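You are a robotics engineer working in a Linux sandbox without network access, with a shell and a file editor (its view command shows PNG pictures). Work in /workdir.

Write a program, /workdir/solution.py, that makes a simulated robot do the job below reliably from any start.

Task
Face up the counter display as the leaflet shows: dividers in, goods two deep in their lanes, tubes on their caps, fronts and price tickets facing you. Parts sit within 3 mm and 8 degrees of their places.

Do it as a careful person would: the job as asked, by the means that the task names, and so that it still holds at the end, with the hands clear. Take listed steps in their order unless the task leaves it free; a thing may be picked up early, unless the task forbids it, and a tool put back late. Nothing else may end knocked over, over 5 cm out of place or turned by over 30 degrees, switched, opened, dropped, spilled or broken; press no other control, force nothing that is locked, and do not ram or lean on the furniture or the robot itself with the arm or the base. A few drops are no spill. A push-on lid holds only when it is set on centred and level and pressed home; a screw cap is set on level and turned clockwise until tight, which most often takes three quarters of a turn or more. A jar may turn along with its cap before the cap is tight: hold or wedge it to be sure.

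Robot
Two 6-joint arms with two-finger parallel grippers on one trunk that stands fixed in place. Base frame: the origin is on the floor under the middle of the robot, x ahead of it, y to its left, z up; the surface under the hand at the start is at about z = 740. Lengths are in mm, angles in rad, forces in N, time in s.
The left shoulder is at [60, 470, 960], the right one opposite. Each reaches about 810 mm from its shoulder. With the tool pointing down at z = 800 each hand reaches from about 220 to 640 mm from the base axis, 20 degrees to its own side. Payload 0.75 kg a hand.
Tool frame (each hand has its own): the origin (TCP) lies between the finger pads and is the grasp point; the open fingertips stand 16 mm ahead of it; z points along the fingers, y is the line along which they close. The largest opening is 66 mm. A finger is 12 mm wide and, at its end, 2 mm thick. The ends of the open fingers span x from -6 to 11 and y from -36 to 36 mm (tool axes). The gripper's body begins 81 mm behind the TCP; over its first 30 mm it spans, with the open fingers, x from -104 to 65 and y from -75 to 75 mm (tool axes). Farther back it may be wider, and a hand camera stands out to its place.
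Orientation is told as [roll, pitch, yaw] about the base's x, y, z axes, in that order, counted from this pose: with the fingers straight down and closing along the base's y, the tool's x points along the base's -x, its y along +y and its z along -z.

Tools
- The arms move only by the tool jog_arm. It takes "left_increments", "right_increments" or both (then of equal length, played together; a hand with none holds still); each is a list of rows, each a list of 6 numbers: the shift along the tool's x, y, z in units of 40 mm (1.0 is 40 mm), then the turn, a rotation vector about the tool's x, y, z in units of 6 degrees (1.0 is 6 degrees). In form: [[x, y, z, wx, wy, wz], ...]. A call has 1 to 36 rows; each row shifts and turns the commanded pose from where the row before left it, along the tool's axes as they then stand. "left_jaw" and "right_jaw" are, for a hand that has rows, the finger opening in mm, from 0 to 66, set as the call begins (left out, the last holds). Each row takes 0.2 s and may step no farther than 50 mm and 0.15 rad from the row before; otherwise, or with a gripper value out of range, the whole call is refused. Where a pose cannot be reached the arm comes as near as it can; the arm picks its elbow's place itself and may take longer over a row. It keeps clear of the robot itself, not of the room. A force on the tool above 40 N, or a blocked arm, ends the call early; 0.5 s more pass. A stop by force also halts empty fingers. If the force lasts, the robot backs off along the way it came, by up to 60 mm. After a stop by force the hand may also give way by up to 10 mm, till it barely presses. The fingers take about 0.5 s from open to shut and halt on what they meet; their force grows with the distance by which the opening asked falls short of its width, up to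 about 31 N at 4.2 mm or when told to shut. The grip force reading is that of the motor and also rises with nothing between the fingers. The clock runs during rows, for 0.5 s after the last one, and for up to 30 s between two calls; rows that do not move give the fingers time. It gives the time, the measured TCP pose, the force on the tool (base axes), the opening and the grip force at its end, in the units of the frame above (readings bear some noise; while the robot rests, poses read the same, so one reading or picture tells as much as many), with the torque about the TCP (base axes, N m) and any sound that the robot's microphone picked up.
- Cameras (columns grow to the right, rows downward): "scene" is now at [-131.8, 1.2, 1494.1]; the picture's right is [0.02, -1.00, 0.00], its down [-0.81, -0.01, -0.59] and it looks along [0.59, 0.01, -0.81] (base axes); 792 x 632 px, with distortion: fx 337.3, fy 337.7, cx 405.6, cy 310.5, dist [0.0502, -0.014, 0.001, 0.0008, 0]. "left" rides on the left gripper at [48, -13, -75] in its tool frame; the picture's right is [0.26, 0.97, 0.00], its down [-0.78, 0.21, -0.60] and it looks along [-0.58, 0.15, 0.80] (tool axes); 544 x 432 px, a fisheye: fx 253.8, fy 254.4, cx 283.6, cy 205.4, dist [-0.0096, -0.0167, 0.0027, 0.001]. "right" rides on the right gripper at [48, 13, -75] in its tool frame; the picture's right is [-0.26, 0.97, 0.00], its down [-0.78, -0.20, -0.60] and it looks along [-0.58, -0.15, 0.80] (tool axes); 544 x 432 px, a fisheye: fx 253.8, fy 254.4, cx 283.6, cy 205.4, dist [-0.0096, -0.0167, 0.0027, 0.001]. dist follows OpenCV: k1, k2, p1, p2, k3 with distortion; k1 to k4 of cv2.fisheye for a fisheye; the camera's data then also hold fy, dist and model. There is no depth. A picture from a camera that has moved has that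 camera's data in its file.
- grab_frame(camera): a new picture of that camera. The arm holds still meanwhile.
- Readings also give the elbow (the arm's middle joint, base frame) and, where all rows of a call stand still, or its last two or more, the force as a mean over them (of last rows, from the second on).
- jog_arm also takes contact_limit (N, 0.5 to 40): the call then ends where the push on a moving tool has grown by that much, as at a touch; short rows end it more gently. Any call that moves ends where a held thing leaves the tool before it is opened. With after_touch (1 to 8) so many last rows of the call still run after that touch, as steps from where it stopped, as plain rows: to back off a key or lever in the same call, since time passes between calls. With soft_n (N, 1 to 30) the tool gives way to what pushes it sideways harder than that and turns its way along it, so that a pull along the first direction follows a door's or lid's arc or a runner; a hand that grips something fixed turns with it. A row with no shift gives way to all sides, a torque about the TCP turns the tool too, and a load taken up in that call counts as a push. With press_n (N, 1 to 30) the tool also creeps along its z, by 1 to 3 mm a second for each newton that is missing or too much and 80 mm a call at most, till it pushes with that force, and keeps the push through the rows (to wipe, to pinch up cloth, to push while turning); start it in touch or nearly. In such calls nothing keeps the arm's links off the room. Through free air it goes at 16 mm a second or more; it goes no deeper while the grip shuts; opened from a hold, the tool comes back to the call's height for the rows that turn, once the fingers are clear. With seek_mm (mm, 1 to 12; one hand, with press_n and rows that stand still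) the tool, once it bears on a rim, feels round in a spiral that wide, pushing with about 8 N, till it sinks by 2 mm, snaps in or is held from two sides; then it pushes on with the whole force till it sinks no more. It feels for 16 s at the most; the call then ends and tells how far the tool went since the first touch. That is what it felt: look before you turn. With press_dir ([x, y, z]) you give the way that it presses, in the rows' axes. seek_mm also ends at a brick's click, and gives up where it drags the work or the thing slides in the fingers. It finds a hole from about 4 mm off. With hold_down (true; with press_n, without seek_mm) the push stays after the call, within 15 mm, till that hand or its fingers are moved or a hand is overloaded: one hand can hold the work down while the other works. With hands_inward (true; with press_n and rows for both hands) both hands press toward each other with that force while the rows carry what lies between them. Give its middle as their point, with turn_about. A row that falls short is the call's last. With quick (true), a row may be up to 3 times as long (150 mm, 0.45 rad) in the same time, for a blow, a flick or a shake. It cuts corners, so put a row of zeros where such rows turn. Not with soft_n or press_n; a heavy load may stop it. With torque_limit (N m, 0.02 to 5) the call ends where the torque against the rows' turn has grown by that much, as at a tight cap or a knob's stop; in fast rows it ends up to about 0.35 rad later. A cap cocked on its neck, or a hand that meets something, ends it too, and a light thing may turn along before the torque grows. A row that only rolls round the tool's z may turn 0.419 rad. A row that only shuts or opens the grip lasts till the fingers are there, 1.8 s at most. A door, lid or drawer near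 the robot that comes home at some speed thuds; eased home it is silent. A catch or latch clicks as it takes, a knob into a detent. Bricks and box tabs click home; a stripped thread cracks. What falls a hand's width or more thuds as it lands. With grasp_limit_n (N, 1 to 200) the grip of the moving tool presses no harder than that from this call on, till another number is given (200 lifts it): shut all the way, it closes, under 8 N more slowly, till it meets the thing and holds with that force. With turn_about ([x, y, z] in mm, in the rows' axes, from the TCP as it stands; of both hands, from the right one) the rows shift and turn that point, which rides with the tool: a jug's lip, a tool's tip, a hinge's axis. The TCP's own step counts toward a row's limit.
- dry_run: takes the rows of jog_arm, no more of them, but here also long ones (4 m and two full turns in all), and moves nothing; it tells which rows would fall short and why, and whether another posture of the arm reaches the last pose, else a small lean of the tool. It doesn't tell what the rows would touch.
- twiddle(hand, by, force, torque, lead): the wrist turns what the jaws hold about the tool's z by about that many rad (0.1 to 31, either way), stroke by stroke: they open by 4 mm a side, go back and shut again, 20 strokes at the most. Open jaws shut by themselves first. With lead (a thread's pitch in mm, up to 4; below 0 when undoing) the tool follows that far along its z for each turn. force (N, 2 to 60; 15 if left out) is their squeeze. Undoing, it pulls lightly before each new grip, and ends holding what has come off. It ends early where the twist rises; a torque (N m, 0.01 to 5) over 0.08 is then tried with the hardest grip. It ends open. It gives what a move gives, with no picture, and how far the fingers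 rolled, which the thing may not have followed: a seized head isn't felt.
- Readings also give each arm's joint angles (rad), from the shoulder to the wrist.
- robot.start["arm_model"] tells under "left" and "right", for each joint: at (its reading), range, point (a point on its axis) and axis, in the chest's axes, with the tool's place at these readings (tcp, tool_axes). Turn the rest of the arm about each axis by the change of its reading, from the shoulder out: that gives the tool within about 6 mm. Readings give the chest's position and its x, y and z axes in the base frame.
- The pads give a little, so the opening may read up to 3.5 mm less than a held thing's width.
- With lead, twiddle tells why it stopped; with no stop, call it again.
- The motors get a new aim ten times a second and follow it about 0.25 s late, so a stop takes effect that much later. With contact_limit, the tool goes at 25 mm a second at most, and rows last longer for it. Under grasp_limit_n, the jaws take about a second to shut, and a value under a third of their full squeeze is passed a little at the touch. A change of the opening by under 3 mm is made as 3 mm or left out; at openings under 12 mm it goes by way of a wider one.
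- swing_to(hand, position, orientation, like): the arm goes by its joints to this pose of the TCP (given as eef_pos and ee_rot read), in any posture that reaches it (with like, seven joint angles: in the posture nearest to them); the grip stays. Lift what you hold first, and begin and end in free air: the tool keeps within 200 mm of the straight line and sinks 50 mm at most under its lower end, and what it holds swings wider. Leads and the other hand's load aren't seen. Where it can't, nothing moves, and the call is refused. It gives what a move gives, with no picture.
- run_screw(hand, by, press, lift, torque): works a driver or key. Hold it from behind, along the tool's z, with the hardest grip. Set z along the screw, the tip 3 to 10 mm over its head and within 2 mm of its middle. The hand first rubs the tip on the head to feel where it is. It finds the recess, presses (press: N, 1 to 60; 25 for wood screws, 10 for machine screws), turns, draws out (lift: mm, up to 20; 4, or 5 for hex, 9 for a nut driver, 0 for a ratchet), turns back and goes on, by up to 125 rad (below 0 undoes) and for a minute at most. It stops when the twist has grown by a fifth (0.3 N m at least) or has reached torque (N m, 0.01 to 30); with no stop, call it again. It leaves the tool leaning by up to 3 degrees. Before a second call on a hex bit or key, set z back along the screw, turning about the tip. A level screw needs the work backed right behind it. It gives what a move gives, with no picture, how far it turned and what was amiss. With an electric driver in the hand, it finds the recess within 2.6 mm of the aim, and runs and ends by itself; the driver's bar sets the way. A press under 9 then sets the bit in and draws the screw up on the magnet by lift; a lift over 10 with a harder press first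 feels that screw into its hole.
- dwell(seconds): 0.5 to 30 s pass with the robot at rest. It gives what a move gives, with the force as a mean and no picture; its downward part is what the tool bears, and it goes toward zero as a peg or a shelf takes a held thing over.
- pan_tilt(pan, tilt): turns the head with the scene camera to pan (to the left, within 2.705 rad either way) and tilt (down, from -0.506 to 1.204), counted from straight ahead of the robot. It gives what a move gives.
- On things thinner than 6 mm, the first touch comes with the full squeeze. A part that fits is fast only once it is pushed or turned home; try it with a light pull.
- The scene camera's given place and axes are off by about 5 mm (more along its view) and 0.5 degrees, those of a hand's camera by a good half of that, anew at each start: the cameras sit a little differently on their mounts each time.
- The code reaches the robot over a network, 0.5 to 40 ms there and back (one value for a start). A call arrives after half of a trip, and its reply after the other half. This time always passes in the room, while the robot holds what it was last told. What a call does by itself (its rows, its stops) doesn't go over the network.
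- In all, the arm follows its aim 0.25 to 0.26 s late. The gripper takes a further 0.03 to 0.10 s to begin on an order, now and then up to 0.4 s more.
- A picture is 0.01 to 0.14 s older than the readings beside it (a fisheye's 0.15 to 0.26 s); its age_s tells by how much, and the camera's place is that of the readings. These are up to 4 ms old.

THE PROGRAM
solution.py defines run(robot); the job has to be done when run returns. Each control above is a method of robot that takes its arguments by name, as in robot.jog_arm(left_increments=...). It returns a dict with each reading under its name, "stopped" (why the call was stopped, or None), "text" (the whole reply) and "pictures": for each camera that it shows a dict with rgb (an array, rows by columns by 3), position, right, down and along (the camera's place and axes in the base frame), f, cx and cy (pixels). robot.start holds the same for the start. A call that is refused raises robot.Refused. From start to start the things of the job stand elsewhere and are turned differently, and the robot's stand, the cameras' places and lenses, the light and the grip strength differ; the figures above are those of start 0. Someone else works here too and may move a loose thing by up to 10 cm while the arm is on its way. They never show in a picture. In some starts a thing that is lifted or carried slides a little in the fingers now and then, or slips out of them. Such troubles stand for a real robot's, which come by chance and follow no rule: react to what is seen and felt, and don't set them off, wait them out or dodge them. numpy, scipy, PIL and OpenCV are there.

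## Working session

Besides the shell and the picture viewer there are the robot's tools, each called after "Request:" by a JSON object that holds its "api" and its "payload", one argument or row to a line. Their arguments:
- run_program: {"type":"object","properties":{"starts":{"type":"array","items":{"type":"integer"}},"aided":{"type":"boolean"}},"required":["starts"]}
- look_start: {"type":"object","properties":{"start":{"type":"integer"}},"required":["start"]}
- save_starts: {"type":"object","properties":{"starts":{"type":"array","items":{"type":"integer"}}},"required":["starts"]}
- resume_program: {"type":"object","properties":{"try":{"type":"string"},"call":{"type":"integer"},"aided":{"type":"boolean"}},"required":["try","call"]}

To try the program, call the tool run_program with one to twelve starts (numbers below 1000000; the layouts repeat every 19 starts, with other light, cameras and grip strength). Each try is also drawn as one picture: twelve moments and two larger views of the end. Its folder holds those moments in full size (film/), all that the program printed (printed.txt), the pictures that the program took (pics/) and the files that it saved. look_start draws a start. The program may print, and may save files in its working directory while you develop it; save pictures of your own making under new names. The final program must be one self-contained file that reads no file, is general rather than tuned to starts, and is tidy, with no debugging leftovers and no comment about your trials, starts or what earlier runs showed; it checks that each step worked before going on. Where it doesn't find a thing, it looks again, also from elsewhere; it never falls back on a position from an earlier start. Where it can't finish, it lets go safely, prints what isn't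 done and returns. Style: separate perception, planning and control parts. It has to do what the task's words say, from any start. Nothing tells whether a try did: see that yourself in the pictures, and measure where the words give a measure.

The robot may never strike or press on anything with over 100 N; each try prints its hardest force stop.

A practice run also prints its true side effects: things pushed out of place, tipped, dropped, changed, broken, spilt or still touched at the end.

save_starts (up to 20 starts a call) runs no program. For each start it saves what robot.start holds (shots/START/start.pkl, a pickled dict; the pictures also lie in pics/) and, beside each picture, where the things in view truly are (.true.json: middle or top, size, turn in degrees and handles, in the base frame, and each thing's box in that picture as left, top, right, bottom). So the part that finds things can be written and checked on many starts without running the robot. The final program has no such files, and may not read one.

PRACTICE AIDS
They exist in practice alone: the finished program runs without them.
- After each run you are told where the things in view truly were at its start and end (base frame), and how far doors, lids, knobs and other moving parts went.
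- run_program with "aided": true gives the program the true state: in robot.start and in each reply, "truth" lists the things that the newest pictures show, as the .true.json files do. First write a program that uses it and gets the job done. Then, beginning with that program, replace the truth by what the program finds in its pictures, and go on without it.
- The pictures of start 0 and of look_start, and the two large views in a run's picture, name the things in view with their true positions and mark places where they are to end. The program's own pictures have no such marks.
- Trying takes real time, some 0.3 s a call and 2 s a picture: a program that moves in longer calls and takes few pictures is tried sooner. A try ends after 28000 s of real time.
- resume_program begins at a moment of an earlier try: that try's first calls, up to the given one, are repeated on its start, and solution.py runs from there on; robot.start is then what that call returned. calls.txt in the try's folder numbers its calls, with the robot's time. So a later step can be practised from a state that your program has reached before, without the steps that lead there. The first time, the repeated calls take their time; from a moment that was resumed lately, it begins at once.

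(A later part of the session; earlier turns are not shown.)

```bash
cd /workdir; ls -la . src dev runs v | head -120; wc -l src/*.py dev/*.py
```

```text
.:
total 80
drwxr-xr-x  9 agent agent  4096 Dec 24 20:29 .
drwxr-xr-x 22 root  root   4096 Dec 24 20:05 ..
drwxr-xr-x  2 agent agent  4096 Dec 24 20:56 dev
drwxr-xr-x  2 agent agent  4096 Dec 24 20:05 pics
drwxr-xr-x  7 agent agent  4096 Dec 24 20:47 runs
drwxr-xr-x 21 agent agent  4096 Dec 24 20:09 shots
-rw-r--r--  1 agent agent 43179 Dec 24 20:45 solution.py
drwxr-xr-x  2 agent agent  4096 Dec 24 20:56 src
drwxr-xr-x  3 agent agent  4096 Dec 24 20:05 start0
drwxr-xr-x  2 agent agent  4096 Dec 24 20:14 v

dev:
total 72292
drwxr-xr-x 2 agent agent     4096 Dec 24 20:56 .
drwxr-xr-x 9 agent agent     4096 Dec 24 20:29 ..
-rw-r--r-- 1 agent agent      508 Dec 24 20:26 an3.py
-rw-r--r-- 1 agent agent      729 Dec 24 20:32 an4.py
-rw-r--r-- 1 agent agent      421 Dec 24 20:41 an5.py
-rw-r--r-- 1 agent agent     1971 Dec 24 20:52 ba.py
-rw-r--r-- 1 agent agent     3679 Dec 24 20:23 ba0.py
-rw-r--r-- 1 agent agent     2907 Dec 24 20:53 ba_b.py
-rw-r--r-- 1 agent agent     1096 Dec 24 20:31 ba_d.py
-rw-r--r-- 1 agent agent      852 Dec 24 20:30 ba_f.py
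-rw-r--r-- 1 agent agent     1459 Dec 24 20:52 ba_t.py
-rwxr-xr-x 1 agent agent       83 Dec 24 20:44 bx.sh
-rw-r--r-- 1 agent agent      758 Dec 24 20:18 chk.py
-rw-r--r-- 1 agent agent     1002 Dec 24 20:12 e1.py
-rw-r--r-- 1 agent agent     1839 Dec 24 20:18 e2.py
-rw-r--r-- 1 agent agent     1708 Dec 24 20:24 e3.py
-rw-r--r-- 1 agent agent     4148 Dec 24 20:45 e4.py
-rw-r--r-- 1 agent agent    44210 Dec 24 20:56 err1.pkl
-rw-r--r-- 1 agent agent     2855 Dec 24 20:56 err1.py
-rw-r--r-- 1 agent agent     1682 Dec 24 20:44 fake.py
-rw-r--r-- 1 agent agent     1888 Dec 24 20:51 lib.py
-rw-r--r-- 1 agent agent  3180907 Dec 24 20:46 log.pkl
-rw-r--r-- 1 agent agent     7196 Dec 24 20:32 mdl.py
-rw-r--r-- 1 agent agent 35328128 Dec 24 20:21 plan.npy
-rw-r--r-- 1 agent agent 35328128 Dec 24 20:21 plan2.npy
-rw-r--r-- 1 agent agent      645 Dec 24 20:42 plate.py
-rw-r--r-- 1 agent agent      905 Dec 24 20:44 rec.py
-rw-r--r-- 1 agent agent      788 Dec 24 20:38 rect_hand.py
-rw-r--r-- 1 agent agent      517 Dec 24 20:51 t1.py
-rw-r--r-- 1 agent agent    10172 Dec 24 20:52 tubes.pkl
-rw-r--r-- 1 agent agent     1254 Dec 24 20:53 unwrap.py
-rw-r--r-- 1 agent agent     7667 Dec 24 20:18 xlib.py

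runs:
total 28
drwxr-xr-x 7 agent agent 4096 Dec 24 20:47 .
drwxr-xr-x 9 agent agent 4096 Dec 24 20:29 ..
drwxr-xr-x 3 agent agent 4096 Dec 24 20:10 002_start11
drwxr-xr-x 4 agent agent 4096 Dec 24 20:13 003_start7
drwxr-xr-x 4 agent agent 4096 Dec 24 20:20 004_start18
drwxr-xr-x 4 agent agent 4096 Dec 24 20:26 005_start0
drwxr-xr-x 4 agent agent 4096 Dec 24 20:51 006_start2

src:
total 64
drwxr-xr-x 2 agent agent  4096 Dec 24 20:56 .
drwxr-xr-x 9 agent agent  4096 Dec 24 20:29 ..
-rw-r--r-- 1 agent agent  9244 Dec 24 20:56 a_geometry.py
-rw-r--r-- 1 agent agent  2083 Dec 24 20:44 b_models.py
-rw-r--r-- 1 agent agent  6910 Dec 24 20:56 b_things.py
-rw-r--r-- 1 agent agent 12242 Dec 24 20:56 c_vision.py
-rw-r--r-- 1 agent agent  9272 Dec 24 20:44 e_paths.py
-rw-r--r-- 1 agent agent  5294 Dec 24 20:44 g_arm.py

v:
total 9252
drwxr-xr-x 2 agent agent    4096 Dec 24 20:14 .
drwxr-xr-x 9 agent agent    4096 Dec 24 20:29 ..
-rw-r--r-- 1 agent agent 3379503 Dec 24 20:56 a.png
-rw-r--r-- 1 agent agent 2298666 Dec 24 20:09 all0.png
-rw-r--r-- 1 agent agent 2270974 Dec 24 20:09 all1.png
-rw-r--r-- 1 agent agent 1483363 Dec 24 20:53 b.png
-rw-r--r-- 1 agent agent   19468 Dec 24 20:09 truth.txt
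  230 src/a_geometry.py
   45 src/b_models.py
  133 src/b_things.py
  241 src/c_vision.py
  174 src/e_paths.py
  118 src/g_arm.py
   10 dev/an3.py
    9 dev/an4.py
    7 dev/an5.py
   28 dev/ba.py
   36 dev/ba0.py
   32 dev/ba_b.py
   15 dev/ba_d.py
   15 dev/ba_f.py
   19 dev/ba_t.py
   17 dev/chk.py
   17 dev/e1.py
   26 dev/e2.py
   35 dev/e3.py
   64 dev/e4.py
   35 dev/err1.py
   27 dev/fake.py
   30 dev/lib.py
  109 dev/mdl.py
   12 dev/plate.py
   22 dev/rec.py
   15 dev/rect_hand.py
    9 dev/t1.py
   18 dev/unwrap.py
  143 dev/xlib.py
 1691 total
```

```bash
cd /workdir; cat src/a_geometry.py src/b_models.py src/b_things.py
```

```text
"""Face up the counter display: dividers, back row, front row, price tickets.

Parts of this file: geometry, models, perception, planning, control, the job.
Lengths are in mm, angles in rad; poses are 4 x 4 matrices in the base frame.
"""
import itertools
from dataclasses import dataclass, field
from functools import cached_property, lru_cache, partial

import cv2
import numpy as np
from scipy.sparse.csgraph import dijkstra
from scipy.spatial import ConvexHull
from scipy.spatial.transform import Rotation

# ======================================================================
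# Geometry
# ======================================================================

DEG = np.pi / 180
UP = np.array([0.0, 0.0, 1.0])
TOOL_DOWN = np.diag([-1.0, 1.0, -1.0])


def pose(rotation=None, position=(0, 0, 0)):
    rotation = np.eye(3) if rotation is None else rotation
    out = np.zeros(np.broadcast_shapes(np.shape(rotation)[:-2], np.shape(position)[:-1]) + (4, 4))
    out[..., :3, :3], out[..., :3, 3], out[..., 3, 3] = rotation, position, 1
    return out


def inverse(t):
    back = np.swapaxes(t[..., :3, :3], -1, -2)
    return pose(back, -(back @ t[..., :3, 3:])[..., 0])


def transform(t, points):
    """Points moved by a pose; a stack of poses gives a stack of point lists."""
    shift = t[:3, 3] if t.ndim == 2 else t[..., None, :3, 3]
    return np.asarray(points, float) @ np.swapaxes(t[..., :3, :3], -1, -2) + shift


def shifted(t, offset):
    return pose(t[..., :3, :3], t[..., :3, 3] + offset)


def unit(v):
    v = np.asarray(v, float)
    return v / (np.linalg.norm(v, axis=-1, keepdims=True) + 1e-12)


def turn(vector):
    return cv2.Rodrigues(np.array(vector, float))[0]


def turn_vector(rotation):
    return Rotation.from_matrix(rotation).as_rotvec()


def turn_about(axis, angle):
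    i, j = (axis + 1) % 3, (axis + 2) % 3
    out = np.zeros(np.shape(angle) + (3, 3))
    out[..., axis, axis] = 1
    out[..., i, i] = out[..., j, j] = np.cos(angle)
    out[..., j, i] = np.sin(angle)
    out[..., i, j] = -out[..., j, i]
    return out


turn_x, turn_y, turn_z = (partial(turn_about, axis) for axis in range(3))


def nudged(t, step, pivot=None):
    """The pose shifted by step[:3] and turned by step[3:] about a pivot, all in base axes."""
    pivot = t[:3, 3] if pivot is None else pivot
    rotation = turn(step[3:])
    return pose(rotation @ t[:3, :3], pivot + rotation @ (t[:3, 3] - pivot) + step[:3])


def difference(a, b):
    """The step that nudges pose b onto pose a."""
    return np.r_[a[:3, 3] - b[:3, 3], turn_vector(a[:3, :3] @ b[:3, :3].T)]


def between(a, b, count):
    """Poses along the straight way from a to b, without a itself."""
    step = difference(b, a)
    return np.array([nudged(a, step * k / count) for k in range(1, count + 1)])


def standing(x, y, z, yaw=0.0):
    return pose(turn_z(yaw), np.stack(np.broadcast_arrays(x, y, z), -1))


def yaw_of(t):
    return np.arctan2(t[..., 1, 0] - t[..., 0, 1], t[..., 0, 0] + t[..., 1, 1])


def tilt_of(t):
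    return np.arccos(np.clip(t[..., 2, 2], -1, 1))


def wrap(angle, period=2 * np.pi):
    return (angle + period / 2) % period - period / 2


def corners(xs, ys, zs):
    return np.array(list(itertools.product(xs, ys, zs)), float)


class Solid:
    """A convex piece of a model: its corners, face planes, edges and colour."""

    def __init__(self, points, colour=(0, 0, 0), tracked=True):
        self.points = np.asarray(points, float)
        self.colour = colour
        self.tracked = tracked
        hull = ConvexHull(self.points)
        self.planes = np.unique(np.round(hull.equations, 6), axis=0)
        face, slot = np.nonzero(hull.neighbors > np.arange(len(hull.simplices))[:, None])
        sides = np.stack([hull.equations[face], hull.equations[hull.neighbors[face, slot]]], 1)
        bend = np.sum(sides[:, 0, :3] * sides[:, 1, :3], 1)
        real = bend < 1 - 1e-8
        self.edges = hull.simplices[face[:, None], (slot[:, None] + [1, 2]) % 3][real]
        self.sides = sides[real]
        self.sharp = bend[real] < 0.75

    def outline(self, eye):
        """The edges that bound or crease the solid as seen from a point."""
        facing = self.sides[..., :3] @ eye + self.sides[..., 3] > 0
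        return self.edges[(facing[:, 0] != facing[:, 1]) | (self.sharp & facing[:, 0])]

    def surface(self, spacing):
        """Points on the corners, edges and faces, about so far apart."""
        found = [self.points]
        for a, b in self.points[self.edges]:
            found.append(np.linspace(a, b, int(np.linalg.norm(b - a) / spacing) + 2))
        for a, b, c in self.points[ConvexHull(self.points).simplices]:
            count = int(2 * max(np.linalg.norm(b - a), np.linalg.norm(c - a)) / spacing) + 1
            u, v = np.mgrid[:count + 1, :count + 1].reshape(2, -1, 1) / count
            found.append((a + u * (b - a) + v * (c - a))[(u + v)[:, 0] <= 1])
        found = np.vstack(found)
        _, first = np.unique(np.floor(found / spacing), axis=0, return_index=True)
        return np.vstack([self.points, found[first[first >= len(self.points)]]])


def block(xs, ys, zs, *looks):
    return Solid(corners(xs, ys, zs), *looks)


class Shape:
    """A rigid model: convex solids, outlines printed on them, and a plainer hull for clearance tests."""

    def __init__(self, solids, hull=None, marks=()):
        self.solids = solids
        self.marks = np.concatenate([np.stack([m[:-1], m[1:]], 1) for m in marks] + [np.zeros((0, 2, 3))])
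        self.hull = Shape(hull) if hull else self
        self.planes = np.vstack([s.planes for s in solids])
        self.starts = np.cumsum([0] + [len(s.planes) for s in solids[:-1]])
        self.points = np.vstack([s.points for s in solids])
        self.centre = (self.points.min(0) + self.points.max(0)) / 2
        self.radius = np.linalg.norm(self.points - self.centre, axis=1).max()

    def distance(self, points):
        """A lower bound of each point's distance from the shape; negative inside."""
        heights = self.planes[:, :3] @ points.reshape(-1, 3).T + self.planes[:, 3:]
        each = [heights[start:start + len(s.planes)].max(0) for s, start in zip(self.solids, self.starts)]
        return np.min(each, 0).reshape(points.shape[:-1])

    def cast(self, eye, rays):
        """Depth, colour and normal where unit rays from a point first meet the shape."""
        count = len(rays)
        depth, colour, normal = np.full(count, np.inf), np.zeros((count, 3)), np.zeros((count, 3))
        offset = self.centre - eye
        near = np.flatnonzero(offset @ offset - (rays @ offset) ** 2 < self.radius ** 2)
        if not len(near):
            return depth, colour, normal
        slope = (self.planes[:, :3] @ rays[near].T + 1e-9).astype(np.float32)
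        height = (self.planes[:, :3] @ eye + self.planes[:, 3]).astype(np.float32)
        reach = -height[:, None] / slope
        entering = np.where(slope < 0, reach, -np.inf)
        leaving = np.where(slope > 0, reach, np.inf)
        for solid, start in zip(self.solids, self.starts):
            rows = slice(start, start + len(solid.planes))
            entry = entering[rows].max(0)
            hit = (entry > 0) & (entry < leaving[rows].min(0)) & (entry < depth[near])
            if hit.any():
                index = near[hit]
                depth[index] = entry[hit]
                normal[index] = solid.planes[entering[rows][:, hit].argmax(0), :3]
                colour[index] = (solid.colour(eye + rays[index] * depth[index, None])
                                 if callable(solid.colour) else solid.colour)
        return depth, colour, normal


class Cloud:
    """Surface points in small clusters, for quick clearance tests."""

    def __init__(self, points, size=24):
        waiting, clusters = [points], []
        while waiting:
            part = waiting.pop()
            if len(part) <= size:
                clusters.append(np.resize(part, (size, 3)))
            else:
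                part = part[np.argsort(part[:, np.ptp(part, axis=0).argmax()])]
                waiting += np.split(part, [size * max(1, round(len(part) / size / 2))])
        self.points = np.array(clusters)
        self.centres = (self.points.min(1) + self.points.max(1)) / 2
        self.radii = np.linalg.norm(self.points - self.centres[:, None], axis=2).max(1)

    def clearance(self, poses, bodies, limit):
        """How far the cloud is from the nearest body at each pose, up to a limit."""
        centres, least = transform(poses, self.centres), np.full(len(poses), float(limit))
        for body in bodies:
            shape, back = body.shape.hull, inverse(body.pose)
            offset = centres - transform(body.pose, shape.centre)
            at, cluster = np.nonzero(np.sum(offset ** 2, -1) < (shape.radius + self.radii + limit) ** 2)
            near = shape.distance(transform(back, centres[at, cluster])) < self.radii[cluster] + limit
            at, cluster = at[near], cluster[near]
            if len(at):
                np.minimum.at(least, at, shape.distance(transform(back @ poses[at], self.points[cluster])).min(1))
        return least


@dataclass(eq=False)
class Body:
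    """A shape at a pose."""
    shape: Shape
    pose: np.ndarray


# ======================================================================
# Models: the robot's hand and its surroundings
# ======================================================================

TABLE_Z = 740.0
IMAGE_CIRCLE = 274
EDGE_NOISE = 1.2
WALL_COLOUR = np.array([150.0, 152.0, 148.0])
TABLE_COLOUR = (205, 195, 178)
BLACK = (45, 45, 45)
WIDE_OPEN = 66.0
SIDES = {"left": -1.0, "right": 1.0}


def finger_solids(gap):
    tip = [(7.9, 0, 16), (-1.8, 0, 16), (7.9, 1.9, 16), (-1.8, 1.9, 16),
           (19.6, 5.5, -39.5), (19.7, 23.9, -39.5), (-26.9, 6.6, -57), (-26.9, 24, -57)]
    knuckle = [(x, y, z) for y in (6.5, 27) for x, z in
               [(19, -37), (27, -41), (31, -49), (30, -56), (24, -62), (-22, -60), (-22, -52)]]
    carriage = corners((-22.5, 22), (7, 27), (-73, -57))
    return [Solid((np.array(points) + [0, gap / 2, 0]) * [1, side, 1], BLACK, points is tip)
            for side in (1, -1) for points in (tip, knuckle, carriage)]


@lru_cache(None)
def hand_shape(gap):
    """What a hand's own camera sees of it, in the tool frame."""
    return Shape(finger_solids(gap) + [block((-16, 16), (-75, 75), (-99, -72), BLACK, False)])


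@lru_cache(None)
def hand_cloud(hand, gap):
    """The whole gripper with its camera and bracket, in the tool frame."""
    rail = np.vstack([corners((-17, 17), (-76, 76), (-99, -73)), corners((-36, 32), (-25, 25), (-101, -82))])
    bracket = [(x, y, z) for y in (-24, 24) for x, z in [(-95, -91), (-113, -122), (-80, -139), (-35, -110), (-35, -132)]]
    camera = corners((30, 66), SIDES[hand] * np.array([1, 25]), (-94, -71))
    body = [Solid(rail), Solid(bracket), Solid(camera), block((-36, 22), (-20, 20), (-147, -99))]
    fingers = [solid.surface(4 if solid.tracked else 9) for solid in finger_solids(gap)]
    return Cloud(np.vstack(fingers + [solid.surface(11) for solid in body]))


ROBOT_BASE = Body(Shape([block((-300, 188), (-620, 620), (600, 838)), block((-220, -40), (-90, 90), (838, 1600))]
                        + [block((-40, 135), (y - 75, y + 75), (838, 1000)) for y in (-470, 470)]), pose())


# ======================================================================
# Models: the display and the things that go into it
# ======================================================================
# The display's frame lies on the table under the middle of the ticket rack, x toward the back.
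# A thing's frame lies in the middle of its foot, and its front faces -x.

DECK_Z, GROOVE_Z, SLOT_Z = 30.0, 20.0, 18.0
RACK_TOP, RACK_Z = 16.0, 4.0
SLOT_X, GROOVE_X, FRONT_ROW_X, BACK_ROW_X = 82.0, 167.0, 137.5, 194.4
LANE_Y = (120.0, 40.0, -40.0, -120.0)
GROOVE_Y = (80.0, 0.0, -80.0)
RACK_Y = (127.5, 42.5, -42.5, -127.5)
TABLE_X, TABLE_Y = (-128.0, 620.0), (-650.0, 650.0)


def slotted(xs, half_width, zs, colour, slot_xs, slot_ys, half_length):
    """A plate with a row of slots through it."""
    cuts = sorted([-half_width, half_width] + [y + s * half_length for y in slot_ys for s in (-1, 1)])
    return ([block(ends, (-half_width, half_width), zs, colour) for ends in zip(xs, slot_xs)]
            + [block(slot_xs, ys, zs, colour) for ys in zip(cuts[::2], cuts[1::2])])


def display_shape():
    deck, wall, rack, width = (200, 206, 218), (175, 182, 198), (120, 127, 140), (-166.6, 166.6)
    solids = slotted((107, 228.6), 166.6, (0, 29.8), deck, (110.2, 224.1), GROOVE_Y, 9.4)
    solids += slotted((72.5, 107), 166.6, (0, 29.8), deck, (78.3, 85.6), LANE_Y, 36.6)
    solids += slotted((-13.9, 13.9), 171.5, (0, 15.9), rack, (-4.2, 4.2), RACK_Y, 37.5)
    solids += [block((109, 226), (-100, 100), (0, 19.6), (165, 168, 176)),
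               block((76, 88), (-160, 160), (0, SLOT_Z), (140, 142, 150), False),
               block((-12.2, 12.2), (-194.2, 194.2), (0, 1.5), rack)]
    walls = [block((228.6, 233.6), width, (0, 99.4), wall), block((106, 108.8), width, (29.8, 45.4), (180, 212, 225))]
    walls += [block((108.8, 228.6), (163 * side, 166.6 * side), (29.8, 74.4), wall) for side in (-1, 1)]
    for y, ink in zip(LANE_Y, [(330, 160, 85), (75, 100, 230), (285, 288, 285), (90, 190, 110)]):
        solids += [block((228.4, 228.6), (y - 37.1, y + 37.1), (74.6, 94.8), ink),
                   block((72.3, 72.5), (y - 37.1, y + 37.1), (4.8, 24.8), 0.8 * np.array(ink))]
    hull = [block((72.5, 233.6), width, (0, DECK_Z)), block((-14, 14), (-172, 172), (0, RACK_TOP)),
            block((-13, 13), (-195, 195), (0, 3)), block((165, 191), (-190, 190), (0, 3))]
    return Shape(solids + walls, hull + walls)


DISPLAY = display_shape()
TABLE = Shape([block(TABLE_X, TABLE_Y, (-40, 0), TABLE_COLOUR, False)])


def rectangle(half_width, low, high):
    return np.array([(-half_width, low), (half_width, low), (half_width, high), (-half_width, high)], float)


def ellipse(half_width, low, high, count=32):
    angle = np.arange(count) * 2 * np.pi / count
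    return np.c_[half_width * np.cos(angle), (low + high) / 2 + (high - low) / 2 * np.sin(angle)]


def lotus(half_width, low, high):
    half = np.array([(0, 0.04), (0.4, 0), (0.7, 0.08), (0.9, 0.27), (1, 0.52), (0.68, 0.55), (0.62, 0.86), (0.24, 0.78)])
    return np.vstack([half, [(0, 1)], half[:0:-1] * [-1, 1]]) * [half_width, high - low] + [0, low]


def painter(colour, front, back):
    """A colour function from a ground colour and each face's prints, as (outline in y and z, ink)."""
    sheets = np.full((2, 840, 320, 3), colour, np.float32)
    for sheet, prints in zip(sheets, (front, back)):
        for outline, ink in prints:
            cv2.fillPoly(sheet, [np.rint((outline + [40, 0]) * 4).astype(np.int32)], tuple(map(float, ink)))

    def paint(points):
        column, row = np.clip(np.rint((points[:, 1:] + [40, 0]) * 4), 0, [319, 839]).astype(int).T
        return sheets[(points[:, 0] > 0).astype(int), row, column]
    return paint


def printed_line(outline, depth):
    """A closed outline in y and z laid on the surface x = depth(y, z)."""
    ends = zip(outline, np.roll(outline, -1, 0))
    flat = np.vstack([np.linspace(a, b, 2 + int(np.linalg.norm(b - a) / 6))[:-1] for a, b in ends] + [outline[:1]])
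    return np.c_[np.broadcast_to(depth(*flat.T), len(flat)), flat]


def tube_section(z, width, height):
    """Half the width and half the thickness of a tube at a height."""
    rise = np.clip((z - 24) / (height - 31), 0, 1)
    return 22 + (width / 2 - 22) * rise ** 1.08, 22 - 21 * rise ** 1.85


def tube_shape(width, height, colour, cap, accent, label):
    def rings(levels, count):
        angle = np.arange(count) * 2 * np.pi / count
        wide, thick = tube_section(np.array(levels)[:, None], width, height)
        return np.stack(np.broadcast_arrays(thick * np.cos(angle), wide * np.sin(angle), np.c_[levels]), -1).reshape(-1, 3)

    def depth(y, z):
        wide, thick = tube_section(z, width, height)
        return thick * np.sqrt(np.maximum(1 - (y / wide) ** 2, 0))

    def up(*parts):
        return 24 + (height - 24) * np.array(parts)

    band = (rectangle(40, 0, *up(0.098)), accent)
    oval, leaf = ellipse(0.345 * width, *up(0.276, 0.746)), lotus(0.106 * (height - 24), *up(0.752, 0.885))
    panel, code = rectangle(width / 3, *up(0.115, 0.905)), rectangle(14, *up(0.15, 0.25))
    paint = painter(colour, [band, (ellipse(0.345 * width + 0.6, *up(0.272, 0.75)), accent), (oval, label), (leaf, accent)],
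                    [band, (panel, label), (code, (170, 170, 170))])
    crimp = corners((-1.2, 1.2), (-width / 2, width / 2), (height - 7, height))
    solids = [Solid(np.vstack([rings([0.0], 24) * [0.97, 0.97, 1], rings([2.0, 24.0], 24)]), cap),
              Solid(rings(np.linspace(24, height - 7, 8), 24), paint),
              Solid(np.vstack([crimp, corners((-1.2, 1.2), (-20, 20), (height - 40,))]), colour)]
    hull = Solid(np.vstack([rings(np.r_[0, up(0.2, 0.5, 0.75)], 12) * [1.04, 1.01, 1], crimp]))
    marks = [printed_line(outline, lambda y, z: -depth(y, z)) for outline in (oval, leaf)]
    marks += [printed_line(outline, depth) for outline in (panel, code)]
    return Shape(solids, [hull], marks)


def box_shape():
    leaf, code = lotus(18.5, 68, 93), rectangle(18, 14, 35)
    paint = painter((100, 168, 106), [(leaf, (185, 225, 175))], [(code, (175, 175, 165))])
    marks = [printed_line(leaf, lambda y, z: -22), printed_line(code, lambda y, z: 22)]
    return Shape([block((-22, 22), (-25, 25), (0, 135), paint)], marks=marks)


def divider_shape():
    blade = [(end * (43.5 + 11.5 * np.cos(a)), y, 43.5 + 11.5 * np.sin(a))
             for end in (1, -1) for a in np.linspace(0, np.pi / 2, 5) for y in (-1.9, 1.9)]
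    colour = (60, 60, 58)
    return Shape([block((-55, 55), (-7.9, 7.9), (0, 10), colour),
                  Solid(np.vstack([blade, corners((-55, 55), (-1.9, 1.9), (4,))]), colour)])


def ticket_shape(colour):
    screen = rectangle(29, 16, 44)
    return Shape([block((-2.5, 2.5), (-35, 35), (0, 52), painter(colour, [(screen, (225, 222, 195))], []))],
                 marks=[printed_line(screen, lambda y, z: -2.5)])
```

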